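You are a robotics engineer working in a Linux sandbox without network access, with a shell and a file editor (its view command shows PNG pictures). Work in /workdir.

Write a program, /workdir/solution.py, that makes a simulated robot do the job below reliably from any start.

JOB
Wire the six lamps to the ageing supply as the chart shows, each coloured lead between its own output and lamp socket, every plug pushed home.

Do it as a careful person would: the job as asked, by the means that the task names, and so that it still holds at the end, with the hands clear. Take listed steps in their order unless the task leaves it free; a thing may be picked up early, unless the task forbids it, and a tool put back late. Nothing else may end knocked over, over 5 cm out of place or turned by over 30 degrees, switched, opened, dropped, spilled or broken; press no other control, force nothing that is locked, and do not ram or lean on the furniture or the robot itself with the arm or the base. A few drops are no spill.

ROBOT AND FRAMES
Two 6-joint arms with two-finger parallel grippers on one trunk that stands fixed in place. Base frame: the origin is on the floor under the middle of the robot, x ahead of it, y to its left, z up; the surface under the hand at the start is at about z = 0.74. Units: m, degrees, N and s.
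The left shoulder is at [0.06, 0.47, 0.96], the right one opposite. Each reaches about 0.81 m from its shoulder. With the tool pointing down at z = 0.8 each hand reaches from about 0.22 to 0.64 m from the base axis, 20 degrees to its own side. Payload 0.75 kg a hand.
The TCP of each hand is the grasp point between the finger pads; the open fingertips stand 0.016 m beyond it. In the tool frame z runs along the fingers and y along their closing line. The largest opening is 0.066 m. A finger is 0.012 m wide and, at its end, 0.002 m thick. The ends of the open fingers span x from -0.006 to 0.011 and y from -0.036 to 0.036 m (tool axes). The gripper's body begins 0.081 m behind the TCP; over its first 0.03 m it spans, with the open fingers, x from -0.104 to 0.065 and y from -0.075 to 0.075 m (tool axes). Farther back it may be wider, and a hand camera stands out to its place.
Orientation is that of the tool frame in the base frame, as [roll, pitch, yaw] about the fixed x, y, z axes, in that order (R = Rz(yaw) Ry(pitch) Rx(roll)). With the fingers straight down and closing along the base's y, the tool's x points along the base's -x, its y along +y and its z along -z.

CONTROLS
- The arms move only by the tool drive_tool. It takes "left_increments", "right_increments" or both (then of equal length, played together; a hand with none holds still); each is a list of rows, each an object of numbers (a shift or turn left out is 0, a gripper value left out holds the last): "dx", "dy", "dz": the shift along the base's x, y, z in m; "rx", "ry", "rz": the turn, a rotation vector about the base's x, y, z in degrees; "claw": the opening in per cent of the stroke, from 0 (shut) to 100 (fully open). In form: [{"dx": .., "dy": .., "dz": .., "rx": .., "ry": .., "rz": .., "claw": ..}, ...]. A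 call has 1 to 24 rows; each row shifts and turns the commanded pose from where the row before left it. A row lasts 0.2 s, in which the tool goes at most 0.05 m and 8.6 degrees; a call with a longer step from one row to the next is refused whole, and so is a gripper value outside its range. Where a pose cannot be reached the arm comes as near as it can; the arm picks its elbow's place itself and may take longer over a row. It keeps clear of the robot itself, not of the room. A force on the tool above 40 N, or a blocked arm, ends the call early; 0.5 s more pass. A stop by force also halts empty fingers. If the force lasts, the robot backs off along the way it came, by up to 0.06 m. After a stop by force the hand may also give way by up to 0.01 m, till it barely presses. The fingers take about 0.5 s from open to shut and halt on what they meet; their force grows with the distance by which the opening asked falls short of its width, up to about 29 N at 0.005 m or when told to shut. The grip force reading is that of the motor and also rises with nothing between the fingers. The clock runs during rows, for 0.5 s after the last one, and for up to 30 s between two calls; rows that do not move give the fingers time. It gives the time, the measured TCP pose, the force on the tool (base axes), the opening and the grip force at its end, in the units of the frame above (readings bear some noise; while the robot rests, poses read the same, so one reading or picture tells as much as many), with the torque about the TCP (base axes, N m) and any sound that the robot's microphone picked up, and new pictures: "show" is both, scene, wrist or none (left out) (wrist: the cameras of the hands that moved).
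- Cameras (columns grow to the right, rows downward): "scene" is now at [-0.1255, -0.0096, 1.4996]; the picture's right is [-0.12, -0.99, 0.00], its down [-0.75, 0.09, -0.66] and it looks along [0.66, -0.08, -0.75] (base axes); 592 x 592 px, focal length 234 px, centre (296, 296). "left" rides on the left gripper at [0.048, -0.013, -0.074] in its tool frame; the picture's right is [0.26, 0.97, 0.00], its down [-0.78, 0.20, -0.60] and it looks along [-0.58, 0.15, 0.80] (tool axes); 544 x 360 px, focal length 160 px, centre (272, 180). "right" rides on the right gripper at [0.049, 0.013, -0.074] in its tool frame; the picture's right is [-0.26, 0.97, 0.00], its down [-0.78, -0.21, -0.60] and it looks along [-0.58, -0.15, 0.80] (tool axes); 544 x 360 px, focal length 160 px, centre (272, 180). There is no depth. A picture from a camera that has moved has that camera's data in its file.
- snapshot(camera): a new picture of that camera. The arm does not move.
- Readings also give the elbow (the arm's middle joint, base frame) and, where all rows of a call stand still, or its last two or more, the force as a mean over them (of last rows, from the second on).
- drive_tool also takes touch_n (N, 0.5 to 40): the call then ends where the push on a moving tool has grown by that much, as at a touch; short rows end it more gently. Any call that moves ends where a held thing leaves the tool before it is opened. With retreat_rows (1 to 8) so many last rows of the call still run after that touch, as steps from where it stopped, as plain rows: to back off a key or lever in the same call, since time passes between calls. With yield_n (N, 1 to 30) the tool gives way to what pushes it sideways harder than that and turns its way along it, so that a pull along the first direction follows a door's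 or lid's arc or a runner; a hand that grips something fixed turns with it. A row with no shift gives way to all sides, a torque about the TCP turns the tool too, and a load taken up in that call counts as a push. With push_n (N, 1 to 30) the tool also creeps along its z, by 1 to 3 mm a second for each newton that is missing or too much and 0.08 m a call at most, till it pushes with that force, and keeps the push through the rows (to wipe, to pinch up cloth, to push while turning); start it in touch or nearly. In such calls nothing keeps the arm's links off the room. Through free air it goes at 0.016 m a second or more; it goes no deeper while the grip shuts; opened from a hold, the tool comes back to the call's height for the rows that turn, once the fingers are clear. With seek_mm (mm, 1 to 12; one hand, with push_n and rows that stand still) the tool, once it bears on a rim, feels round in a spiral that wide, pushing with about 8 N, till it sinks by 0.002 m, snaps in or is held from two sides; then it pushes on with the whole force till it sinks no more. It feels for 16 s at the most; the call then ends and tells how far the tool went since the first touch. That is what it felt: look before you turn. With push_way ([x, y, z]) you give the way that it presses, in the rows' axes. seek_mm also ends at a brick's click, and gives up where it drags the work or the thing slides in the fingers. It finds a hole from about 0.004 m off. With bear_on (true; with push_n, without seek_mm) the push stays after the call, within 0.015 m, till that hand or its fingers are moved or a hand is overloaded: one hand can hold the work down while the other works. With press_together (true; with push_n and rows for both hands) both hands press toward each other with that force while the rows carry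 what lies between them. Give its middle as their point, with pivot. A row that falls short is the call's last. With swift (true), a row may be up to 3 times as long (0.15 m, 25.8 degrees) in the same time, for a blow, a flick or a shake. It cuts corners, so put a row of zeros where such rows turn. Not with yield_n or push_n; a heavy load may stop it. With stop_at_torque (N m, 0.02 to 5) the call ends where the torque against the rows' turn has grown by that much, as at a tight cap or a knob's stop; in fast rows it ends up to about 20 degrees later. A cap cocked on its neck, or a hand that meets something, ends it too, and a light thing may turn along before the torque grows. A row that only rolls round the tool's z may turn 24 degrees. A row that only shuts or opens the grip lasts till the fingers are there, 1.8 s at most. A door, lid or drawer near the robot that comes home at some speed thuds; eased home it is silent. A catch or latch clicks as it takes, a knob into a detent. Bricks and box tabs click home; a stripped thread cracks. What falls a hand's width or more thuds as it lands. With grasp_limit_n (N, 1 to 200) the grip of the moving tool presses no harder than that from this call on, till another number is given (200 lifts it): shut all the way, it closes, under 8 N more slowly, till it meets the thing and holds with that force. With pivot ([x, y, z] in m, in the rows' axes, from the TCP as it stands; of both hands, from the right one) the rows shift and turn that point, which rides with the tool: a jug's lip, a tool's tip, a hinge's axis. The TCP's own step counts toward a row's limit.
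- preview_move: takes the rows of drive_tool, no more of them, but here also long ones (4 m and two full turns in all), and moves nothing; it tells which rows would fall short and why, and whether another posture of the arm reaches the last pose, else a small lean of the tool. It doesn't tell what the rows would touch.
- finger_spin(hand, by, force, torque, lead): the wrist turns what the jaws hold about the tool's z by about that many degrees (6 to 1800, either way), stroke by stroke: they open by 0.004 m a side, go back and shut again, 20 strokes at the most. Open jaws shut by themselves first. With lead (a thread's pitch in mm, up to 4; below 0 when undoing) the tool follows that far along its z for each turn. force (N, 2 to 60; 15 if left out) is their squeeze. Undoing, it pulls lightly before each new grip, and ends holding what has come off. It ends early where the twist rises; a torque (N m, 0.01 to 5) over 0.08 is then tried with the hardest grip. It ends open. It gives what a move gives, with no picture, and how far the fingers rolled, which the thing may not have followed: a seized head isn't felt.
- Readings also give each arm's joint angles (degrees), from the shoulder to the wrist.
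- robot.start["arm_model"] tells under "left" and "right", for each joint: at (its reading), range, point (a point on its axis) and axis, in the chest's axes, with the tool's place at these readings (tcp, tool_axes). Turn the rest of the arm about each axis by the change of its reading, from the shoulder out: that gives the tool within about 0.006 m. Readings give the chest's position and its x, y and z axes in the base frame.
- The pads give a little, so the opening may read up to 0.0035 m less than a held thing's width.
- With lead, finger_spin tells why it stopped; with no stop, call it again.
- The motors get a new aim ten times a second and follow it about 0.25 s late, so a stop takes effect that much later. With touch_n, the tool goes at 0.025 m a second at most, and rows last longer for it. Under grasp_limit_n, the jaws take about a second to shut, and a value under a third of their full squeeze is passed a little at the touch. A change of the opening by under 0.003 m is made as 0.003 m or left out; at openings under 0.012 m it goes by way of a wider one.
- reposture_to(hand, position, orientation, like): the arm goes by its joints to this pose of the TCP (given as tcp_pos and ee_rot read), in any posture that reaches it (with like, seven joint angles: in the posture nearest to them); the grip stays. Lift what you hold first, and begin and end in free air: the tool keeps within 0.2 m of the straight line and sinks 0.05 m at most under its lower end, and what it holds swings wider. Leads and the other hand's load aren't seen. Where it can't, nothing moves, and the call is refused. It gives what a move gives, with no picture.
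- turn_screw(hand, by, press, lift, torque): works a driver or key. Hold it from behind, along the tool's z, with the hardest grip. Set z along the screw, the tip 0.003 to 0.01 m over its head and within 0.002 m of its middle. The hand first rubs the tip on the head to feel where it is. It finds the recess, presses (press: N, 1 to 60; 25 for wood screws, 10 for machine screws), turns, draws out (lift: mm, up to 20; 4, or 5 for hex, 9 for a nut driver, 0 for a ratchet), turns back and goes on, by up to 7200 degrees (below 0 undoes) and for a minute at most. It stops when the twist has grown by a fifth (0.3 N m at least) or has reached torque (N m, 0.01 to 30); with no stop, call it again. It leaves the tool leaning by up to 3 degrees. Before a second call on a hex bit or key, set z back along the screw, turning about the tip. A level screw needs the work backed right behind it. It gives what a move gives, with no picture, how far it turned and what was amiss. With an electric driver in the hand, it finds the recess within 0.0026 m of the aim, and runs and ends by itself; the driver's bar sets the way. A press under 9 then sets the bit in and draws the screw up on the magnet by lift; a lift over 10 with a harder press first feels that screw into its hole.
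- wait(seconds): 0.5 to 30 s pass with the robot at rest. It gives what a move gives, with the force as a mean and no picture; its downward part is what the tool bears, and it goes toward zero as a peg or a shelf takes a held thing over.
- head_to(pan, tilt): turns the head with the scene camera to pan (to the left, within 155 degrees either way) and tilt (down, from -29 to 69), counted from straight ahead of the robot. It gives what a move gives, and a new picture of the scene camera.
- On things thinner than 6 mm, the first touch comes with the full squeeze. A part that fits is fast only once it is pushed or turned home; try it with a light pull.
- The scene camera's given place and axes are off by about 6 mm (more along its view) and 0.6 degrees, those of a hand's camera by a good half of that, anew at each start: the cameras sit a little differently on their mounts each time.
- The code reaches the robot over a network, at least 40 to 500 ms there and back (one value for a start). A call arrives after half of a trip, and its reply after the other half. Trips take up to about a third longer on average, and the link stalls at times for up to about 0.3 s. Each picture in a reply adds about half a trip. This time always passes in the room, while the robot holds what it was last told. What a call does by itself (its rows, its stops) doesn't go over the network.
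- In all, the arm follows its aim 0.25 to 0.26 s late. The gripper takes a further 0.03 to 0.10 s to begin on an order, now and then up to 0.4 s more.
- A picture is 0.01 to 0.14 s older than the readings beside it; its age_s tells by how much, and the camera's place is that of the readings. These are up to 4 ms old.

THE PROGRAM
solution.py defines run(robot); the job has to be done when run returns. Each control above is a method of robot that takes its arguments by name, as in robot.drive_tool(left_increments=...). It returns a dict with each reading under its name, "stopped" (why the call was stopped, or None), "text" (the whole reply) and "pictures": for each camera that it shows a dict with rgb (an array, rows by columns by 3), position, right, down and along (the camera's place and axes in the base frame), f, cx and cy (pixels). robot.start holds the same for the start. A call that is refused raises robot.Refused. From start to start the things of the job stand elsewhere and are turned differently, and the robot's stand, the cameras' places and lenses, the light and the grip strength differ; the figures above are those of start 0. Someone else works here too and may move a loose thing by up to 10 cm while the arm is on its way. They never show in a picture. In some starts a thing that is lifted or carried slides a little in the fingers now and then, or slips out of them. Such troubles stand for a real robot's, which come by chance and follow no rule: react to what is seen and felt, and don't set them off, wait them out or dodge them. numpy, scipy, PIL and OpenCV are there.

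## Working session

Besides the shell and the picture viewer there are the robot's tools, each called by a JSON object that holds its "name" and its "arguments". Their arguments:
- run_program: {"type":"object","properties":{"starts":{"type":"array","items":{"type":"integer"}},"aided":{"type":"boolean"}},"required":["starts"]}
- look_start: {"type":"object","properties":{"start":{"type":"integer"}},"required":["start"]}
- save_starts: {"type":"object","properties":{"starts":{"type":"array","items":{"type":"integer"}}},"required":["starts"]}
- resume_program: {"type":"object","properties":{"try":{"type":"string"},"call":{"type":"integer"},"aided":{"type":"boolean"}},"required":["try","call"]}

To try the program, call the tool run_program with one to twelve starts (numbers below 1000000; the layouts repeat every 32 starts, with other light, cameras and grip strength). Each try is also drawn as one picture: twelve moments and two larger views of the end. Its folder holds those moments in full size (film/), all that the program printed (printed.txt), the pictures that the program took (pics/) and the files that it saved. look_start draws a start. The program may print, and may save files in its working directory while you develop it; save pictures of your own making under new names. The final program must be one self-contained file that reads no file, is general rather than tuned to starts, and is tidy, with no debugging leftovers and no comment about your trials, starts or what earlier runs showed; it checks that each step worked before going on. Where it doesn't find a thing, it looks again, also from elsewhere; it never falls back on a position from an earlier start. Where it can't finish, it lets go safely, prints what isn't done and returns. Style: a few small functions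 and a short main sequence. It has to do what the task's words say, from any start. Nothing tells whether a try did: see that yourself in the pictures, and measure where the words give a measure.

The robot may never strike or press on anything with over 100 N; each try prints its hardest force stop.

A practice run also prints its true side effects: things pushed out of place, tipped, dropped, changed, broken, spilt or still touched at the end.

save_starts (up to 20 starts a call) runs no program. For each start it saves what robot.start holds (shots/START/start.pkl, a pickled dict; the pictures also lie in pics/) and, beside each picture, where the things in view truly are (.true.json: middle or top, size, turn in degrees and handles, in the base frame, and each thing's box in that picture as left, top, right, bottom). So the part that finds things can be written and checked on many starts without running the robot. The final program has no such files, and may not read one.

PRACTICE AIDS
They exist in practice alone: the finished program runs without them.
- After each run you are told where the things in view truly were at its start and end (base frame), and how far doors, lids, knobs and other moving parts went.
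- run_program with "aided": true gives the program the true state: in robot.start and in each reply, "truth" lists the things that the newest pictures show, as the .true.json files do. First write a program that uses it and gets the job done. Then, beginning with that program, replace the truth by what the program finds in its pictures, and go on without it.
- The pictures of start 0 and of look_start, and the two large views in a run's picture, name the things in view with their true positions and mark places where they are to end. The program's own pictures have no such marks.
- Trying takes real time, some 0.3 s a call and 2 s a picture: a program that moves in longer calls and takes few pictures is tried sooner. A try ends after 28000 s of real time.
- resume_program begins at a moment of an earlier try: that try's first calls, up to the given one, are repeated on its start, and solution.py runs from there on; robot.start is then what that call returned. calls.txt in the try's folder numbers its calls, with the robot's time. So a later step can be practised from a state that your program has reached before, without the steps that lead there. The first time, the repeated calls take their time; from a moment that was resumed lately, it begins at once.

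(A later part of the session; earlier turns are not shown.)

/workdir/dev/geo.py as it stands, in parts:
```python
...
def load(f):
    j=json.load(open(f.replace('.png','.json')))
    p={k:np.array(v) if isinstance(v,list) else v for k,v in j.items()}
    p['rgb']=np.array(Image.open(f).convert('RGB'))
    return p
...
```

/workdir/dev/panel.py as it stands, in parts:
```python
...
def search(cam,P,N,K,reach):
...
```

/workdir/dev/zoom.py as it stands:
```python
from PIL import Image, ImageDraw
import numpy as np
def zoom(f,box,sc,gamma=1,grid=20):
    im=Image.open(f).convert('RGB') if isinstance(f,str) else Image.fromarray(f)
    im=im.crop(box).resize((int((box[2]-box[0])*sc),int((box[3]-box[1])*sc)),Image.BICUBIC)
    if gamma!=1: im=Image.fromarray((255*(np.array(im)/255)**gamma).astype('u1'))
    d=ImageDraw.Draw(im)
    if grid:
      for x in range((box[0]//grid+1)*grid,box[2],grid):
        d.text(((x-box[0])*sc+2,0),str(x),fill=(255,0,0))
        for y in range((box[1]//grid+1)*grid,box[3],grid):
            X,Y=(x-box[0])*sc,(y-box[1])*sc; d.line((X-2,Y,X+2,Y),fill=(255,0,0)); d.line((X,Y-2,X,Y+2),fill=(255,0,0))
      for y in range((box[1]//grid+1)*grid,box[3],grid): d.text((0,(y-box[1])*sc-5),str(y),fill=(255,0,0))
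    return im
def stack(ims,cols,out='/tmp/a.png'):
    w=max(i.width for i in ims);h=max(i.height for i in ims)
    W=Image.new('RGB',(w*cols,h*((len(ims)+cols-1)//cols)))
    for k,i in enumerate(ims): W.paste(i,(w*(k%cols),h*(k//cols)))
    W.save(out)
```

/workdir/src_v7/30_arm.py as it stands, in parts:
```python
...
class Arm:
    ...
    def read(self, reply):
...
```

```bash
cd /workdir && diff -r src_v6 src; cat dev/lib.py; cat dev/s.sh; ls dev; ls tries 2>/dev/null | tail -30; ls
```

```text
diff -r src_v6/10_geom.py src/10_geom.py
22a23
> OUTER_LAMPS = "AF"
diff -r src_v6/50_see.py src/50_see.py
59,60c59,62
< def loose_plugs(view, colour, guesses=()):
<     """The plugs that a hand camera's picture confirms, each with the share of its outline seen."""
---
> def loose_plugs(view, colour, guesses=(), least=0.58):
>     """The plugs that a hand camera's picture confirms, each with the share of its outline seen.
> 
>     A lesser share will do for one that lies where it was expected."""
66c68
<         if share > (0.58 if expected else 0.72) and -15 < pitch_of(plug) < 45 \
---
>         if share > (least if expected else 0.72) and -15 < pitch_of(plug) < 45 \
72,74c74,76
< def sight_plug(view, colour, guess):
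<     """The plug nearest to the guess in a hand camera's picture, if it lies open."""
<     found = loose_plugs(view, colour, [guess])
---
> def sight_plug(view, colour, guess, bold):
>     """The plug nearest to the guess in a hand camera's picture, or None. A bold look makes do with less."""
>     found = loose_plugs(view, colour, [guess], 0.4 if bold else 0.58)
76,79c78,79
<     if not found:
<         raise Trouble(f"no {colour} plug lies there")
<     plug = min(found, key=lambda f: distance(f[1], guess) - 0.05 * f[0])[1]
<     if covered(view, colour, plug):
---
>     plug = min(found, key=lambda find: distance(find[1], guess) - 0.05 * find[0], default=(0, None))[1]
>     if plug is not None and covered(view, colour, plug):
diff -r src_v6/70_handle.py src/70_handle.py
37c37,39
<         before, plug = plug, sight_plug(view, colour, plug)
---
>         before, plug = plug, sight_plug(view, colour, plug, bold=cell.goes[colour] > 5)
>         if plug is None:
>             raise Trouble(f"no {colour} plug lies there")
55,57c57,61
<     before, plug = plug, sight_plug(hide_plugged(cell, cell.look(arm)), colour, plug)
<     if not alike(before, plug, 0.012, 32):
<         raise Trouble(f"the {colour} plug has moved")
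---
>     closer = sight_plug(hide_plugged(cell, cell.look(arm)), colour, plug, bold=False)
>     if closer is not None and alike(closer, plug, 0.012, 32):
>         plug = closer
>     elif cell.goes[colour] < 3:
>         raise Trouble(f"the {colour} plug is hidden or has moved")
63a68
>     note("gripped", dict(colour=colour, held=held, pose=arm.look().pose, tool=arm.pose, opening=arm.opening))  #DEV
77,82c82,86
<     Laid aside, it keeps clear of where the cable will hang from the lead's lamp."""
<     spots = np.array(list(itertools.product(np.arange(-0.2, -0.09, 0.02), np.arange(-0.54, 0.55, 0.03),
<                                             (0, 30, -30, 60, -60))))
<     places = np.c_[spots[:, :2], 0 * spots[:, 0]]
<     cost = (25 * crowding(scene, places) + 2 * np.linalg.norm(places - middle_of(arm.pose @ held), axis=1)
<             + 2 * np.abs(places[:, 1] - SOCKET_Y[socket]) - 2 * places[:, 0] + np.abs(spots[:, 2]) / 150)
---
>     Laid aside, it is drawn outward, past where the cable will hang from the lead's lamp."""
>     spots = np.array(list(itertools.product(np.arange(-0.2, -0.07, 0.02), np.arange(-0.54, 0.55, 0.03),
>                                             range(-90, 91, 30))))
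>     places, now, lamp = np.c_[spots[:, :2], 0 * spots[:, 0]], middle_of(arm.pose @ held), cell.chart[colour][1]
>     cost = 25 * crowding(scene, places)
84c88,92
<         cost += 5 * ((places[:, 0] > -0.15) | (beyond(places, cell.chart[colour][1]) < 0.08))
---
>         cost += (10 * np.abs(places[:, 0] - np.clip(now[0], -0.14, -0.08)) + 30 * np.abs(beyond(places, lamp) - 0.1)
>                  + np.abs(spots[:, 2] - 90 * np.sign(SOCKET_Y[lamp])) / 50)
>     else:
>         cost += (2 * np.linalg.norm(places - now, axis=1) + 2 * np.abs(places[:, 1] - SOCKET_Y[socket])
>                  + 2 * np.abs(places[:, 0] + 0.1) + np.abs(spots[:, 2]) / 150)
153,154c161,164
< def check_socket(cell, socket):
<     """Look at a plugged plug. If it stands off it is pushed again or, that failing, drawn out to start afresh."""
---
> def check_socket(cell, socket, allowed=1.5 * MM):
>     """Look at a plugged plug; tells whether it was home at first sight.
> 
>     If it stands off it is pushed again or, that failing, drawn out to start afresh."""
159a170
>     untouched = True
162a174
>             untouched, allowed = False, allowed + 0.3 * MM
170,171c182,184
<         if depth < 1.5 * MM:
<             return cell.home.add(socket)
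---
>         if depth < allowed:
>             cell.home.add(socket)
>             return untouched
180a194
>     return False
diff -r src_v6/90_job.py src/90_job.py
4a5,20
> def set_aside(cell, colour, plugs, scene):
>     """Lay the foremost of these plugs outward of its lamp."""
>     say("EVENT aside" + colour[0])  #DEV
>     output = cell.chart[colour][0]
>     arm, held, _ = pick_plug(cell, colour, min(plugs, key=lambda plug: middle_of(plug)[0]), output)
>     lay_down(cell, arm, colour, held, output, scene, aside=True)
> 
> 
> def clear_front(cell, colour):
>     """Move one plug of an outer lamp's lead to the flank, if cables would come down on it."""
>     scene, lamp = cell.survey(), cell.chart[colour][1]
>     plugs = [plug for _, plug in find_plugs(cell, colour, scene) if beyond(middle_of(plug), lamp) < 0.05]
>     if len(plugs) == 2 or any(beyond(middle_of(plug), lamp) < -0.015 for plug in plugs):
>         set_aside(cell, colour, plugs, scene)
> 
> 
6c22,25
<     """Put the chart in working order: first the leads that would get buried under the others' cables."""
---
>     """Put the chart in working order, from the middle of the bench outward; the outer leads wait on the flanks."""
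>     outer = [colour for colour, (_, lamp) in cell.chart.items() if lamp in OUTER_LAMPS]
>     for colour in 2 * outer:
>         attempt(cell, clear_front, colour)
12c31
<         return 2 * min(outward.mean() if len(outward) else 0, 0.2) + abs(SOCKET_Y[lamp])
---
>         return colour in outer, outward.sum() / max(len(outward), 1)
77,79c96
<         say("EVENT aside")  #DEV
<         arm, held, _ = pick_plug(cell, colour, min(plugs, key=lambda plug: middle_of(plug)[0]), output)
<         lay_down(cell, arm, colour, held, output, scene, aside=True)
---
>         set_aside(cell, colour, plugs, scene)
91c108
<         step(cell, *details)
---
>         return step(cell, *details)
94c111
<         let_go(cell)
---
>         return let_go(cell)
97,98c114,115
< def inspect(cell):
<     """Check every plugged plug afresh."""
---
> def inspect(cell, allowed=2 * MM):
>     """Check every plugged plug afresh; tells whether all were home without a touch."""
102,103c119,120
<     for socket in sorted(cell.plugged, key=SOCKET_Y.get):
<         attempt(cell, check_socket, socket)
---
>     checks = [attempt(cell, check_socket, socket, allowed) for socket in sorted(cell.plugged, key=SOCKET_Y.get)]
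>     return all(checks)
108c125
<     final_rounds = 0
---
>     rounds = 0
110c127,129
<         if len(cell.plugged) < len(SOCKET_Y) and not cell.popped():
---
>         if cell.popped():
>             inspect(cell)
>         elif len(cell.plugged) < len(SOCKET_Y):
112,116c131,134
<             continue
<         inspect(cell)
<         if len(cell.plugged) == len(SOCKET_Y) and not cell.popped():
<             final_rounds += 1
<             if len(cell.home) == len(SOCKET_Y) or final_rounds == 2:
---
>         else:
>             rounds += 1
>             settled = inspect(cell, min(0.9 + 0.3 * rounds, 2) * MM) or rounds >= 4
>             if settled and len(cell.plugged) == len(SOCKET_Y) and not cell.popped():
import sys, glob, pickle, numpy as np
from PIL import Image
sys.path.insert(0,'/workdir/dev')
from zoom import zoom, stack
np.set_printoptions(precision=2,suppress=True,linewidth=180)
exec(''.join(open(f).read() for f in sorted(glob.glob('/workdir/src/*.py'))))
def note(*a): pass
def say(*a): pass
def pm(p): return np.round(np.r_[p[:3, 3] * 1000, np.degrees(rotvec(p[:3, :3]))], 1)
class Run:
    def __init__(s,n):
        n,_,st=str(n).partition('.')
        s.dir=glob.glob(f'/workdir/runs/{int(n):03d}_start{st or "*"}')[0]
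        s.log,s.notes=pickle.load(open(s.dir+'/log.pkl','rb'))
        s.files={c:sorted(glob.glob(f'{s.dir}/pics/*_{c}.png'),key=lambda f:int(f.split('/')[-1].split('_')[0])) for c in ('left','right','scene')}
        s.pics={p['index']:p for _,_,r in s.log for p in r['pictures'].values()}
        s.call={p['index']:i for i,(_,_,r) in enumerate(s.log) for p in r['pictures'].values()}
    def pic(s,ix):
        p=dict(s.pics[ix]); p['rgb']=np.array(Image.open(s.files[ix[0]][ix[1]]).convert('RGB')); return p
    def view(s,ix,pose=None): return View(s.pic(ix),pose)
def dots(view,pix,ok=None,sc=3,box=None,flip=True,rad=1.3,gamma=1):
    rgb=(255*(view.rgb/255)**gamma).astype('u1')
    im=cv2.resize(rgb,None,fx=sc,fy=sc,interpolation=cv2.INTER_CUBIC)
    ok=np.ones(len(pix),bool) if ok is None else ok
    for (u,v),o in zip(pix,ok):
        if abs(u)<1e4 and abs(v)<1e4: cv2.circle(im,(int(u*sc*16-8),int(v*sc*16-8)),int(rad*16),(0,255,0) if o else (255,0,255),-1,cv2.LINE_AA,4)
    im=Image.fromarray(im)
    if box: im=im.crop([int(b*sc) for b in box])
    return im.rotate(180) if flip else im
class FakeRobot:
    def __init__(s,R):
        s.start=dict(R.log[0][2]); s.start['pictures']={c:R.pic((c,0)) for c in R.log[0][2]['pictures']}
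def joint_moves(R,name):
    """per drive call: index, q before, commanded dq, actual dq"""
    a=Arm(FakeRobot(R),name,R.log[0][2]); out=[]
    for i,(n,kw,r) in enumerate(R.log[1:],1):
        q0=a.q.copy()
        if name+'_tcp_pos' in r: a.read(r)
        rows=kw.get(name+'_increments')
        if rows:
            p=a.chain(q0)[0]; q=q0
            for w in rows:
                st=np.array([w.get(k,0) for k in ROW_KEYS],float); st[3:]=np.radians(st[3:]); p=nudged(p,st); q=a.solve(p,q)[0]
            out.append((i,np.degrees(q0),np.degrees(q-q0),np.degrees(a.q-q0),len(rows)))
    return out
#!/bin/bash
cd /workdir; python3 dev/sumr.py $1 | sed -E 's/seat[0-9]+[0-9A-F]\([-0-9.]+,-?0\.[0-4][0-9]*\) //g; s/ F18//g; s/aside(.)@[0-9]+ (hi )?lay/as\1/g; s/a_cable_lies_over/cover/g; s/something_fingers._way/way/g; s/fingers_missed_cable/missed/g; s/seat[0-9]+(.)\((-[0-9.]+),0.[6-9][0-9]*\) reseat/re\1(\2)/g' | cut -c1-${2:-1300}
an1.py
an2.py
an3.py
an4.py
an5.py
base.py
c1.py
c2.py
c3.py
c4.py
cal1.py
cal2.py
fin.py
fithull.py
geo.py
hook.py
kin.py
lib.py
mont.py
panel.py
plugfit.py
raw.py
rect.py
s.sh
scenes.pkl
scm.py
scn.py
seg.sh
show.py
stations.pkl
sumr.py
t1.py
t10.py
t11.py
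t12.py
t13.py
t14.py
t15.py
t16.py
t17.py
t18.py
t19.py
t2.py
t20.py
t21.py
t22.py
t23.py
t24.py
t25.py
t26.py
t27.py
t3.py
t30.py
t31.py
t32.py
t33.py
t34.py
t35.py
t4.py
t40.py
t41.py
t42.py
t43.py
t44.py
t45.py
t5.py
t6.py
t7.py
t8.py
t9.py
truest.pkl
trv.py
zoom.py
build.sh
dev
exp
pics
runs
shots
solution.py
src
src_v0
src_v1
src_v2
src_v3
src_v4
src_v5
src_v6
src_v7
start0
```

```bash
cd /workdir && sh dev/s.sh 025; sh dev/s.sh 024
```

```text
start100 1191 calls: asy39 asw61 asy83 asw105 | rB | r1 | oE lay210 ; | o6 | bC hi | b4 | gD T391:way ; | g3 T440:cover ; tug449 ; lay485 ; tug498 ; out3@527 ; tug534 | wF T558:cover ; T565:cover ; tug574 ; T604:cover ; T611:cover ; tug620 ; outF@647 ; | yA | y2 | g3 | w5 T815:cover ; tug824 POP844 ; T848:cover out6@863 re3(-2.0)@867 T874:way | o6 POP905 outD@945 re3(-2.6)@952 seat9723(-2.3,0.86) | gD w17 miss1021 | w5 tug1054 ; re3(-2.0)@1132
start103 1068 calls: asy39 asw61 asidey@69 T69:no_room_to_grip asw84 | oE lay107 ; | o6 hi T166:stopped_row_1_(left_ha STOP166 ; tug175 ; hi | rB | bC | r1 | b4 | gD | g3 hi STOP482 | yA asy503 ; | y2 tug556 POP573 pop, pop573 outC@595 outA@603 | bC | yA | y2 T692:no_room_to_grip ; tug701 ; out2@731 ; tug738 T756:stopped_row_1_(left_ha STOP756 | wF | w5 tug804 T807:no_room_to_grip_cable ; tug816 T819:no_room_to_grip_cable ; tug828 ; miss892 STOP892 miss921 | y2 reA(-2.3)@1018
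start107 669 calls: asy39 asw61 asy83 asidew@91 T91:no_room_to_grip | rB | bC hi lay155 ; | oE | o6 | r1 | gD | g3 | b4 | wF | w5 tug496 ; | yA | y2
start109 942 calls: asy45 asw70 asy93 asidew@101 T101:no_room_to_grip | oE lay117 | bC hi | oE reE(-2.3)@204 seat226E(-1.8,0.93) | o6 | rB hi lay284 ; | r1 re1(-1.9)@373 STOP387 re1(-1.9)@391 STOP406 | b4 lay425 ; | gD | g3 | wF asw567 ; | w5 tug620 ; | yA T710:stopped_row_1_(left_ha STOP710 ; tug720 ; | y2 reE(-4.5)@831 re6(-2.4)@857 reseat@889 STOP903
start65 1051 calls: asy39 asw61 asy83 asw105 | bC | rB hi | r1 hi | oE | o6 | b4 | gD | g3 tug415 ; | wF | w5 | yA hi T583:way ; hi T599:way ; tug609 ; hi T640:way ; hi T655:way ; tug664 ; outA@692 ; hi T705:way ; tug714 ; hi T745:way ; hi T760:way ; tug770 ; | y2 out2@839 ; tug846 POP863 re6(-2.6)@874 outC@909 | bC | y2 tug960 ;
start66 676 calls: asy39 asw61 asy83 asw105 | rB | bC | oE lay208 ; | o6 | r1 | b4 | gD | g3 | wF hi T482:no_spot_for ; | w5 | yA | y2
start76 744 calls: asy39 asw61 | rB | r1 | oE lay170 ; hi T194:no_spot_for ; hi | o6 | bC | b4 hi | gD | g3 | wF | w5 | yA | y2 reseat@618 STOP633 reseat@637 STOP652 re5(-1.6)@681 STOP696
start82 976 calls: asy39 asw61 | rB | gD | r1 | oE aso207 ; tug220 ; | o6 hi | g3 T325:cover ; tug335 ; tug361 ; tug388 ; T425:no_spot_for ; out3@437 ; lay457 POP458 reE(-5.1)@465 out6@495 | o6 | bC lay560 ; | b4 | wF hi T658:way ; hi T672:way ; tug681 ; | w5 | yA | y2 | g3 reE(-2.2)@906
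start83 768 calls: asy40 asw62 asy84 asw106 | oE | o6 | rB | r1 | bC T276:cover ; | b4 hi T330:way ; tug339 ; T363:no_lies ; tug372 ; out4@399 ; tug406 T424:stopped_row_1_(left_ha STOP424 | gD | g3 | wF | w5 | yA asy605 ; | y2 | b4
start87 883 calls: asy40 asw62 asidey@70 T70:no_room_to_grip asidew@71 T71:no_room_to_grip | gD | oE hi lay126 ; lay148 ; hi T169:way ; w17 | o6 hi | rB | r1 hi | g3 | bC | b4 | wF | w5 tug505 ; | yA hi POP580 POP603 out4@623 outC@633 | bC T646:cover ; hi lay668 ; | b4 hi | y2 reseat@817
start88 685 calls: asy39 asw61 asy83 | bC T96:no_lies ; tug105 ; | oE | o6 | rB | r1 hi | b4 T338:cover ; tug347 ; | gD | g3 | wF | w5 | yA | y2
start89 1053 calls: asy41 asw63 asy85 asw107 | rB | oE lay172 ; | bC | gD T262:cover ; | o6 | r1 | b4 | g3 T431:cover ; tug440 ; | wF asidew@505 hi T519:way ; hi T533:way ; tug542 ; T567:no_lies ; T576:no_lies ; tug586 ; outF@613 ; T618:cover | yA | y2 | wF tug707 ; T734:cover ; T749:way ; tug758 ; lay799 ; outF@813 ; tug820 ; | w5 miss919 STOP919 miss939 STOP939 miss959 STOP959 miss979 STOP979 lay980 ;
start50 692 calls: | rB | gD | r1 | g3 | bC | b4 | oE tug273 ; | o6 tug347 ; | yA aside@407 lay420 ; | y2 | wF aside@508 lay521 ; | w5 reD(-3.4)@610 re3(-5.3)@640 re3(-1.8)@660 STOP676
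start51 1022 calls: | gD | wF aside@65 lay78 ; tug92 ; lay129 ; | oE | o6 hi POP229 re6(-1.7)@253 outE@281 re6(-1.6)@285 re6(-1.7)@305 seat3246(-1.8,0.96) | oE hi w17 T342:no_spot_for ; hi | rB | r1 | g3 | bC | b4 hi T553:way ; tug563 ; miss617 STOP617 | w5 hi miss682 STOP682 miss708 miss735 miss760 lay761 ; tug774 ; out5@801 ; tug808 T832:missed | yA aside@836 lay849 ; | y2 | w5 reF(-2.0)@976
start53 577 calls: | gD | oE | rB | o6 | r1 | g3 | bC | b4 | yA aside@351 lay364 ; | y2 | wF aside@451 lay464 ; | w5
start55 1209 calls: | gD | rB T68:cover ; | r1 | oE lay164 ; | o6 | g3 STOP290 | bC | b4 | yA T378:cover ; T386:no_lies ; tug395 ; T420:no_lies ; hi T439:way ; tug448 POP468 outD@476 re4(-2.3)@481 T488:way reC(-2.7)@496 | gD | yA outA@569 ; hi T581:way | wF aside@585 lay598 ; reF(-2.9)@643 | w5 | yA tug712 POP729 POP730 outF@737 outE@743 re4(-2.3)@752 STOP769 | oE | wF | yA hi lay875 ; T886:cover ; lay903 ; | y2 out2@956 ; tug963 ; T995:no_lies ; tug1005 T1008:cable_not ; T1021:no_lies ; tug1031 POP1048 re5(-1.9)@1061 STOP1076 outC@1093 | bC | y2 hi
start56 760 calls: | bC hi | oE | o6 hi | rB hi | r1 | gD | g3 | b4 | yA T353:cover ; | y2 T400:no_lies ; tug409 T426:stopped_row_4_(left_ha STOP426 ; tug435 T438:cable_not ; tug447 T450:cable_not ; out2@460 ; tug467 | wF aside@488 lay501 ; reF(-2.0)@548 | w5 | y2 re1(-3.3)@665 reseat@686 seat7051(-1.6,0.94) re1(-1.9)@731
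start57 1620 calls: | rB | oE lay80 ; | gD | bC | o6 | r1 | g3 | b4 | yA T370:cover ; | y2 w14 POP427 miss449 re2(-3.6)@474 re2(-3.8)@494 seat5132(-3.8,0.94) pull2@513 POP522 outB@547 | rB tug556 ; tug582 T606:missed ; tug615 T629:way ; tug638 ; outB@665 ; tug672 | y2 hi T707:has_slipped_out thud707 ; tug716 ; hi | wF aside@777 lay790 ; | w5 | rB tug882 T885:no_room_to_grip_cable ; tug894 T897:no_room_to_grip_cable ; tug906 T921:fingers_hold_11_mm ; tug930 T954:missed ; tug963 T968:cable_not ; outB@978 ; tug985 T1009:missed ; tug1018 POP1044 re2(-2.3)@1064 out1@1091 reA(-1.6)@1095 ; | r1 tug1160 ; T1184:no_lies ; tug1193 ; out1@1220 ; tug1227 ; T1251:no_lies ; tug1260 ; T1287:no_lies ; tug1296 ; T1320:no_lies ; out1@1330 ; T1335:no_lies ; tug1344 POP1363 out2@1385 reC(-2.9)@1387 reB(-1.7)@1411 reA(-1.9)@1433 | y2 out2@1460 ; tug1467 ; | r1 hi miss1565
start58 592 calls: | rB | r1 | oE | o6 | gD | g3 STOP262 | bC | b4 | yA aside@348 lay361 ; reA(-1.8)@405 | y2 | wF aside@466 lay479 ; | w5
start62 615 calls: | oE aside@26 lay39 ; | o6 | rB | r1 | gD | g3 | bC | b4 | yA aside@362 lay375 ; lay397 ; w17 | y2 | wF aside@486 lay499 ; | w5
start68 612 calls: | rB | r1 hi | oE lay120 ; | o6 | gD | g3 lay259 ; | bC | b4 | wF aside@384 T394:way ; | w5 | yA aside@486 lay499 ; | y2
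start71 672 calls: | wF | oE lay79 ; lay127 ; reseat@173 | o6 | rB | r1 | gD | g3 | bC | b4 | yA aside@481 lay494 ; tug508 ; | y2 | w5
start75 618 calls: | rB | bC | oE | o6 hi | r1 | gD | g3 | b4 | yA aside@354 T357:cover ; T364:cover ; tug373 T376:cable_not ; hi lay397 ; | y2 | wF aside@483 lay496 ; | w5
start77 824 calls: | oE T41:fingers_hold_0_mm ; miss81 STOP81 reE(-2.1)@106 | o6 | rB lay180 ; | r1 | gD | g3 | bC | b4 lay399 ; hi | wF aside@445 hi lay458 ; tug472 ; w17 | w5 | yA T583:cover ; T590:no_lies ; tug599 ; hi T630:way ; hi lay647 ; | y2 out2@705 ; tug712 ; re4(-3.2)@786
```

```bash
cd /workdir && cat dev/t44.py | head -50; cat dev/t45.py | head -50; cat dev/raw.py; cat dev/scm.py; cat dev/seg.sh; ls runs | tail -50 | tr '\n' ' '
```

```text
"""order and first choices on the first surveys of earlier runs"""
from lib import *
import lib
for name in sys.argv[1:]:
  for d in sorted(glob.glob(f'/workdir/runs/{int(name):03d}_start*')):
    R=Run(name+'.'+d.split('start')[-1]); sc=sorted((c,ix) for ix,c in R.call.items() if ix[0]=='scene')
    st=[ix for k,ix,_ in R.notes if k=='station']
    try: v0=R.view(st[-1]); locate_station(v0)
    except Exception as e: print(d,e); continue
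    ix=[ix for c,ix in sc if c>15][0]; v=R.view(ix,v0.pose)
    class C: chart=dict(red='1B',yellow='2A',green='3D',blue='4C',white='5F',orange='6E'); survey=lambda: v
    order_leads(C); s=''
    for c,(o,l) in C.chart.items():
        f=[p for sc_,p in search_plugs(v,c,2) if sc_>0.6]; P=lead_places(v,c)
        s+=f'{c[0]}({len(P)},{(P[:,0]<-0.26).sum()},{sum(overhung(p,l) for p in f)}) '
    print(d[-11:],s)
from lib import *
ims=[]
for name in ('24.50','24.77','23.36'):
    R=Run(name); sc=sorted((c,ix) for ix,c in R.call.items() if ix[0]=='scene'); st=[ix for k,ix,_ in R.notes if k=='station']
    v0=R.view(st[-1]); locate_station(v0); v=R.view([ix for c,ix in sc if c>15][0],v0.pose)
    print(name,[(c[0],len(P),round(P[:,1].mean(),2),round(np.median(P[:,1]),2)) for c in HUES for P in [lead_places(v,c)]])
    P=np.array([(x,s*y,0) for x in np.arange(-.3,0.01,.05) for y in (.46,.54,.62) for s in(1,-1)])
    ims.append(dots(v,v.project(P),sc=1,flip=False))
stack(ims,3)
"""raw.py cols scale box RUN.start:first-last ... : plain hand pictures"""
from lib import *
from PIL import ImageDraw
cols=int(sys.argv[1]); sc=float(sys.argv[2]); box=[int(b) for b in sys.argv[3].split(',')]; ims=[]
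for a in sys.argv[4:]:
    name,_,r=a.partition(':'); lo,hi=map(int,r.split('-')); R=Run(name)
    for ix,call in sorted(R.call.items(),key=lambda t:t[1]):
        if lo<=call<=hi and ix[0]!='scene':
            im=dots(R.view(ix),np.zeros((0,2)),sc=sc,box=box); ImageDraw.Draw(im).text((3,3),f'{name}@{call}',fill=(255,255,0)); ims.append(im)
stack(ims,cols); print(len(ims))
"""scm.py cols RUN.start:call,call... : rectified scene pictures at or after these calls, with tug marks"""
from lib import *
import re
cols=int(sys.argv[1]); ims=[]; res=0.0017 if cols<3 else 0.0022
for a in sys.argv[2:]:
    name,_,calls=a.partition(':'); R=Run(name)
    sc=sorted((c,ix) for ix,c in R.call.items() if ix[0]=='scene')
    v0=R.view([ix for k,ix,d in R.notes if k=='station'][-1]); locate_station(v0); lines=open(R.dir+'/dev.txt').read().split('\n')
    tr=[(R.call[ix],d) for k,ix,d in R.notes if k=='trace']
    for c in map(int,calls.split(',')):
        call,ix=[(a,b) for a,b in sc if a<=c][-1]; nxt=next((a for a,b in sc if a>call),1e9)
        v=R.view(ix,v0.pose)
        y,x=np.meshgrid(np.arange(.6,-.6,-res),np.arange(.07,-.31,-res))
        im=sample(v.rgb,v.project(np.stack([x,y,0*x],-1)),how=cv2.INTER_CUBIC).clip(0,255).astype('u1')
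        P=lambda p:(int((.6-p[1])/res),int((.07-p[0])/res))
        for l in lines:
            m=re.match(r'\[(\d+)\] (tug by|tug \w+|pick \w+ \(.*?\) \w+|lay down) \[(.*?)\]',l)
            if m and call<=int(m[1])<nxt:
                p=np.array(m[3].split(),float)/(1 if 'lay' in m[2] else 1000)
                if m[2]=='tug by': cv2.arrowedLine(im,P(at),P(at+p),(255,0,255),1,cv2.LINE_AA,tipLength=.1)
                else: at=p[:3]; cv2.circle(im,P(at),9 if 'pick' in m[2] else 4,(0,0,0) if 'lay' in m[2] else (255,0,255),1,cv2.LINE_AA)
        for t,d in tr:
            if call<=t<nxt:
                for p in d['path'][::3]: cv2.circle(im,P(p),0,(0,0,0),-1)
        cv2.putText(im,f'{name}@{call}',(5,im.shape[0]-6),0,.5,(255,255,0)); ims.append(Image.fromarray(im))
stack(ims,cols)
#!/bin/bash
# seg.sh RUN START from to [exclude regex]
f=$(ls -d /workdir/runs/$(printf %03d $1)_start$2)/dev.txt
awk -v a=$3 -v b=$4 '{n=substr($1,2)+0; if(n>=a&&n<=b)print}' $f | grep -Ev "${5:- cal | creep}" | sed 's/  */ /g; s/\[ /[/g' | cut -c1-190
020_start23 021_start29 022_start16 022_start17 022_start20 022_start22 022_start27 022_start28 022_start29 022_start3 022_start31 022_start5 022_start8 022_start9 023_start32 023_start33 023_start34 023_start36 023_start38 023_start39 023_start42 023_start43 023_start44 023_start45 023_start46 023_start47 024_start50 024_start51 024_start53 024_start55 024_start56 024_start57 024_start58 024_start62 024_start68 024_start71 024_start75 024_start77 025_start100 025_start103 025_start107 025_start109 025_start65 025_start66 025_start76 025_start82 025_start83 025_start87 025_start88 025_start89 
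```

```bash
cd /workdir && cat > dev/t46.py <<'E'
import sys,re,glob,pickle
for d in sorted(glob.glob('/workdir/runs/02[2-5]_*')):
    log,notes=pickle.load(open(d+'/log.pkl','rb'))
    L=open(d+'/dev.txt').read().split('\n')
    goes=[(i,l) for i,l in enumerate(L) if '=====' in l]
    for g,(i,l) in enumerate(goes):
        j=goes[g+1][0] if g+1<len(goes) else len(L)
        seg=L[i:j]
        t=[s for s in seg if re.search(r'\] tug (left|right)',s)]
        if not t: continue
        by=[s for s in seg if 'tug by' in s]
        tg=[s for s in seg if 'tugged' in s]
        if not by: continue
        c0=int(re.match(r'\[(\d+)',by[0])[1]); c1=int(re.match(r'\[(\d+)',tg[0])[1]) if tg else c0+3
        pop=any('pop' in (log[c][2].get('heard') or '') for c in range(c0,min(c1+3,len(log))))
        m=re.search(r'tug (\w+) \[\s*(\S+)\s+(\S+).*?\] \((.*?)\) (\d+) (\d+) \[\s*(\S+)\s+(\S+)',t[0])
        col=l.split()[2]
        # next go of same colour
        nxt=[k for k in range(g+1,len(goes)) if goes[k][1].split()[2]==col]
        res=''
        if nxt:
            k=nxt[0]; s2=L[goes[k][0]:goes[k+1][0] if k+1<len(goes) else len(L)]
            res='tug' if any('] tug ' in s for s in s2) else 'OK' if any('pushed' in s or 'lay down' in s for s in s2) else ([s[s.find('TROUBLE')+8:][:20] for s in s2 if 'TROUBLE' in s] or ['chk'])[0]
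        sh=[float(x) for x in re.findall(r'-?[\d.]+',by[0].split('by')[1])][:2]
        print(d[-12:].replace('_start','.').lstrip('s/'),c0,col[0],l.split()[3],'at',round(float(m[2])),round(float(m[3])),'end',round(float(m[7])),round(float(m[8])),'k',m[5],m[6],'by',round(sh[0]),round(sh[1]),'POP' if pop else '', tg[0].split()[-1] if tg else '',res)
E
python3 dev/t46.py
```

```text
022.16 263 r 1 at -193 136 end -258 137 k 74 88 by 53 140   OK
022.16 396 g 3 at -96 -136 end -164 -178 k 68 86 by -44 120   OK
022.16 461 o 6 at -148 -34 end -98 -6 k 89 103 by -52 100 POP  OK
022.16 623 y 2 at -101 248 end -12 231 k 81 101 by -79 -60   OK
022.17 407 b 4 at -162 32 end -129 73 k 91 103 by -18 -100   OK
022.17 602 y 2 at -91 417 end -27 418 k 89 103 by -69 140 POP  OK
022.22 275 o 6 at -128 -14 end -65 123 k 69 103 by 8 -140   OK
022.27 91 b 4 at -168 279 end -207 337 k 81 97 by 48 -80   OK
022.27 206 o 6 at -77 37 end -6 19 k 85 103 by -123 0   OK
022.27 488 y 2 at -109 196 end -8 209 k 52 98 by -111 200   a cable lies over th
022.27 540 y 2 at -156 168 end -108 129 k 87 101 by 56 100   OK
022.27 648 w 5 at -68 -415 end -32 -391 k 85 103 by -112 80 POP  the white plug has m
022.27 752 w 5 at -82 -365 end -31 -400 k 86 100 by -98 0   OK
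022.28 291 o E at -28 -166 end -13 -229 k 93 107 by -132 60   tug
022.28 313 o E at -91 -114 end -67 -184 k 93 109 by -89 40   OK
022.28 380 o 6 at -120 -75 end -119 -173 k 81 103 by -100 60   OK
022.28 506 w 5 at -103 -326 end -31 -314 k 84 100 by -77 -100   OK
022.28 633 y 2 at -103 407 end -19 423 k 85 103 by -57 -160 POP  OK
022.29 244 g 3 at -251 -376 end -272 -427 k 78 90 by 131 40   OK
022.29 558 o 6 at -116 -218 end 0 -337 k 67 103 by -44 100 POP  OK
022.3 244 o 6 at -109 -65 end -12 -129 k 71 103 by -71 20   tug
022.3 278 o 6 at -104 -46 end -46 -34 k 88 102 by -57 120   OK
022.3 405 r 1 at -61 100 end -54 233 k 75 103 by -119 -80   a cable lies over th
022.3 437 r 1 at -170 -22 end -96 -86 k 79 103 by 30 120   OK
022.3 707 y 2 at -209 322 end -71 407 k 67 103 by 69 -180   OK
022.3 1446 y A at -108 250 end -117 316 k 53 69 by 48 -100   OK
022.31 481 y 2 at -40 180 end -49 374 k 61 103 by -40 -40   tug
022.31 503 y 2 at -59 169 end -26 351 k 61 103 by -101 0 POP  tug
022.31 594 y 2 at -48 309 end -27 348 k 83 103 by -132 140   OK
022.31 707 b C at -108 233 end -71 298 k 84 102 by -12 -80   OK
022.5 397 w 5 at -88 -327 end -26 -323 k 86 100 by -112 40   OK
022.8 526 y 2 at -85 327 end -26 340 k 87 101 by -95 -80   OK
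022.9 408 y A at -36 201 end -19 308 k 83 109 by -124 -80   a cable lies over th
022.9 471 y A at -121 126 end -145 226 k 87 109 by -79 -60 POP  a cable lies over th
022.9 566 y A at -56 25 end -20 301 k 42 108 by -84 -100 POP  tug
022.9 662 g 3 at -72 -30 end -26 37 k 63 83 by -88 40   the green plug could
022.9 700 g 3 at -130 -34 end -102 57 k 81 103 by -90 -40   OK
022.9 786 y A at -114 121 end -103 175 k 95 107 by -86 120 POP  there is no spot for
022.9 952 w 5 at -81 -235 end -1 -294 k 79 101 by -19 140   OK
022.9 1010 y A at -85 168 end -40 228 k 88 104 by -95 -20   OK
022.9 1312 b 4 at -28 304 end 0 376 k 28 82 by -32 0   a cable lies over th
022.9 1398 y 2 at -216 361 end -130 236 k 48 100 by 136 200   OK
023.32 337 o 6 at -86 -46 end -34 3 k 82 98 by -54 -160  0.0036 OK
023.33 250 g D at -194 -154 end -90 -295 k 64 102 by 34 140  0.0037 OK
023.33 540 w F at -95 -230 end -92 -293 k 39 67 by -105 160  0.0034 there is no spot for
023.34 484 o 6 at -74 -78 end -24 -31 k 85 101 by -106 20  0.0036 OK
023.34 711 w F at -84 -52 end -102 -64 k 24 48 by 4 0  0.0036 OK
023.36 466 w F at -85 -213 end -113 -282 k 91 107 by -115 120  0.0037 something is in the 
023.36 616 w 5 at -179 -100 end -139 -67 k 77 93 by -1 -160  0.0037 OK
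023.36 737 y 2 at -79 273 end -103 340 k 92 108 by -41 -80  0.0037 OK
023.39 241 o E at -122 88 end -139 15 k 90 106 by -78 160 POP 0.0033 a cable lies over th
023.39 488 r 1 at -194 137 end -152 86 k 86 102 by -6 -180  0.0033 OK
023.39 817 y A at -72 256 end -43 346 k 48 84 by -108 -180  0.0037 OK
023.39 881 b C at -112 42 end -49 48 k 91 105 by -48 80  0.0037 OK
023.39 950 b 4 at -87 -7 end 0 -38 k 77 97 by -73 120  0.0035 tug
023.39 982 b 4 at -77 -10 end 0 -27 k 79 97 by -103 -20  0.0033 tug
023.39 1005 b 4 at -126 7 end 0 -37 k 69 97 by -34 120  0.0 tug
023.39 1037 b 4 at -194 117 end 0 -35 k 43 99 by -6 180  0.0246 tug
023.39 1104 b C at -79 17 end -19 -14 k 69 109 by -1 0  0.0024 tug
023.39 1127 b C at -132 73 end -19 -14 k 63 109 by 52 200   tug
023.39 1180 b C at -68 273 end -8 318 k 93 109 by -92 -160  0.0033 OK
023.43 366 o 6 at -94 -44 end -34 -7 k 84 100 by -86 40  0.0038 OK
023.43 579 w F at -107 -148 end -44 -340 k 56 98 by -113 100   tug
023.43 625 w F at -126 -136 end -88 -265 k 68 96 by -54 60  0.0035 OK
023.43 829 r B at -59 325 end 0 350 k 45 99 by -1 -20  0.0035 tug
023.43 866 r B at -109 364 end 0 337 k 57 103 by -71 -200 POP 0.0035 OK
023.44 184 o E at -37 57 end -38 -15 k 92 108 by -123 -160  0.0034 no orange plug lies 
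023.44 246 r 1 at -152 121 end -273 93 k 65 91 by 12 120  0.0037 OK
023.44 341 o E at -139 60 end -115 -91 k 77 109 by -61 100  0.0034 OK
023.44 650 o 6 at -119 -73 end -125 -20 k 89 103 by -41 -100  0.0037 OK
023.45 177 o E at -88 268 end -46 23 k 53 107 by -113 140  0.0036 OK
023.45 387 o 6 at -81 81 end -46 122 k 91 103 by 1 -100 POP 0.005 a cable lies over th
023.45 575 y 2 at -78 363 end -28 344 k 86 100 by -102 -100  0.0035 OK
023.45 1138 o 6 at -109 -225 end -31 101 k 29 103 by -31 -100  0.0036 tug
023.45 1162 o 6 at -134 -111 end -60 20 k 69 101 by -86 -40   tug
023.45 1186 o 6 at -165 -115 end -87 -17 k 74 102 by 5 -160  0.0037 OK
023.45 1247 w F at -111 -39 end -16 -288 k 31 99 by -9 0  0.0037 tug
023.45 1270 w F at -121 -29 end -22 -270 k 33 99 by 1 0  0.0036 tug
023.45 1293 w F at -129 -49 end -23 -266 k 29 99 by 9 0  0.0035 there is no room to 
023.45 1365 w F at -123 -65 end -23 -268 k 25 99 by 3 0  0.0035 tug
023.45 1388 w F at -122 -52 end -23 -267 k 28 100 by 2 0  0.0036 tug
023.45 1425 w F at -70 -12 end -24 -266 k 45 99 by -130 40   tug
023.45 1448 w F at -169 -28 end -49 -222 k 35 99 by 9 0  0.0035 tug
023.45 1471 w F at -107 -15 end -50 -229 k 53 99 by -113 20 POP 0.0036 no white plug lies t
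023.45 1591 w F at -180 1 end -62 -194 k 52 100 by -39 60  0.0039 a cable lies over th
023.45 1621 w F at -102 -110 end -102 -164 k 88 100 by -79 40  0.0036 OK
023.46 101 r 1 at -195 50 end -246 10 k 70 84 by 75 140  0.0035 OK
024.50 294 o E at -50 -38 end -16 -219 k 47 101 by -170 140  0.0037 OK
024.50 362 o 6 at -58 -102 end -16 -219 k 69 101 by -162 20  0.0035 OK
024.51 107 w F at -67 -296 end -6 -273 k 95 109 by -93 -120  0.0038 OK
024.51 578 b 4 at -91 255 end -98 209 k 91 103 by -29 -180  0.0035 OK
024.51 789 w 5 at -128 -113 end -148 -94 k 81 103 by -72 -140  0.0035 chk
024.55 410 y A at -70 35 end -102 91 k 95 109 by -70 -120  0.004 no yellow plug lies 
024.55 464 y A at -55 -175 end -153 -15 k 67 109 by -25 -100 POP 0.0036 chk
024.55 727 y A at -46 -286 end -97 -58 k 56 108 by -114 -120 POP 0.0036 OK
024.55 979 y 2 at -204 82 end -256 103 k 89 103 by 44 -60  0.0028 no yellow plug lies 
024.55 1046 y 2 at -91 108 end -187 63 k 65 103 by -9 200 POP 0.004 OK
024.56 424 y 2 at -60 180 end -75 263 k 85 103 by -120 -120   tug
024.56 482 y 2 at -79 125 end -28 254 k 73 103 by -81 -20  0.0036 OK
024.57 571 r B at -81 116 end -83 90 k 49 103 by 1 0  0.0036 tug
024.57 653 r B at -93 113 end -108 96 k 51 103 by -7 0  0.0036 chk
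024.57 687 r B at -23 71 end 0 140 k 61 93 by -177 -160  0.0038 tug
024.57 731 y 2 at -166 150 end -146 107 k 91 103 by 66 80  0.0036 OK
024.57 1042 r B at -51 120 end 0 133 k 78 92 by -149 20 POP 0.0027 OK
024.57 1175 r 1 at -58 154 end -33 338 k 57 103 by -42 -80  0.0036 no red plug lies the
024.57 1208 r 1 at -124 97 end -83 186 k 59 87 by 5 0  0.0029 chk
024.57 1242 r 1 at -127 102 end -79 196 k 58 88 by 7 0  0.0029 no red plug lies the
024.57 1278 r 1 at -136 110 end -78 139 k 55 103 by -4 0  0.0027 no red plug lies the
024.57 1311 r 1 at -156 158 end -79 201 k 45 87 by 16 0  0.0032 no red plug lies the
024.57 1359 r 1 at -73 122 end -81 200 k 67 89 by -67 -80 POP 0.0065 OK
024.57 1482 y 2 at -169 193 end -51 51 k 56 102 by -31 120  0.0036 OK
024.71 523 y A at -90 389 end -15 386 k 92 108 by -70 -60  0.0035 OK
024.77 487 w F at -76 -284 end -6 -303 k 93 109 by -104 120  0.0034 OK
024.77 614 y A at -104 -9 end -141 105 k 81 109 by -116 -80  0.0036 something is in the 
024.77 727 y 2 at -92 60 end -74 -23 k 84 102 by -88 20  0.0034 OK
025.100 464 g 3 at -68 -417 end -83 -442 k 85 103 by -91 100  0.0037 OK
025.100 514 g 3 at -228 -54 end -204 -113 k 83 101 by 88 100  0.003 chk
025.100 549 g 3 at -144 20 end -89 -100 k 68 102 by -76 0  0.0039 OK
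025.100 589 w F at -84 -223 end -105 -305 k 89 107 by -116 120  0.0037 a cable lies over th
025.100 635 w F at -176 -152 end -180 -207 k 97 109 by 35 80  0.0037 chk
025.100 839 w 5 at -153 -212 end -126 -168 k 88 100 by 13 -120  0.0037 a cable lies over th
025.100 1069 w 5 at -196 -355 end -136 -231 k 70 100 by 76 -120  0.0037 OK
025.103 191 o 6 at -95 32 end -145 -9 k 87 103 by -65 -160  0.0036 OK
025.103 571 y 2 at -61 225 end -9 392 k 67 103 by -79 -100 POP 0.0036 OK
025.103 719 y 2 at -102 227 end -18 327 k 63 103 by -38 -80  0.0036 chk
025.103 753 y 2 at -147 322 end -102 335 k 91 103 by -13 -120  0.0032 OK
025.103 849 w 5 at -76 -126 end -42 30 k 66 100 by -84 -160  0.0029 OK
025.107 511 w 5 at -71 -348 end -2 -393 k 82 100 by -89 160  0.0035 OK
025.109 635 w 5 at -123 -300 end -3 -304 k 74 100 by -97 -80  0.004 OK
025.109 735 y A at -87 228 end -21 302 k 71 93 by -133 20  0.0036 OK
025.65 430 g 3 at -133 -216 end -7 -297 k 68 102 by -47 160  0.0034 OK
025.65 624 y A at -111 131 end -130 189 k 95 109 by -49 180  0.0038 something is in the 
025.65 679 y A at -142 266 end -142 337 k 93 109 by -58 -80  0.0036 chk
025.65 729 y A at -179 180 end -196 253 k 93 109 by 79 -40  0.0038 something is in the 
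025.65 785 y A at -78 25 end -116 215 k 69 109 by -82 -100  0.0034 OK
025.65 861 y 2 at -96 119 end -11 194 k 73 103 by -104 20 POP 0.004 tug
025.65 975 y 2 at -162 161 end -43 93 k 71 103 by -58 180  0.0036 OK
025.82 235 o E at -62 -178 end -4 -224 k 93 109 by -118 0  0.0037 OK
025.82 350 g 3 at -206 -311 end -223 -371 k 85 99 by 86 20  0.0038 tug
025.82 376 g 3 at -134 -297 end -143 -349 k 86 100 by -86 60  0.0037 tug
025.82 403 g 3 at -218 -239 end -243 -285 k 86 98 by 98 20  0.0038 there is no spot for
025.82 697 w F at -152 -99 end -120 -155 k 95 109 by 52 140  0.0038 OK
025.83 354 b 4 at -128 427 end -140 464 k 83 103 by 68 180  0.0036 no blue plug lies th
025.83 387 b 4 at -36 512 end -99 643 k 71 103 by -84 -100  0.0038 chk
025.83 421 b 4 at -98 429 end -136 564 k 73 103 by -22 -80  0.0034 OK
025.87 520 w 5 at -63 -341 end 0 -368 k 85 101 by -97 100  0.0036 OK
025.88 120 b C at -179 246 end -178 321 k 93 109 by 79 -80  0.0036 OK
025.88 362 b 4 at -196 266 end -180 323 k 85 99 by 56 -80  0.0036 OK
025.89 455 g 3 at -170 -354 end -142 -483 k 72 100 by 71 120  0.0038 OK
025.89 557 w F at -103 -340 end -113 -349 k 77 109 by -57 200  0.0038 no white plug lies t
025.89 601 w F at -119 -132 end -68 -111 k 97 109 by -101 40  0.0036 chk
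025.89 723 w F at -251 -142 end -284 -186 k 95 107 by 111 160  0.0036 a cable lies over th
025.89 773 w F at -143 -139 end -187 -222 k 87 107 by -17 120  0.0036 OK
025.89 835 w F at -176 -322 end -103 -336 k 93 109 by -24 80  0.0036 OK
```

```bash
cd /workdir/dev && python3 scm.py 2 25.100:20 25.103:20 25.65:20 25.82:20 25.89:20 25.87:20 25.109:20 25.83:20
```

```text
(no output)
```

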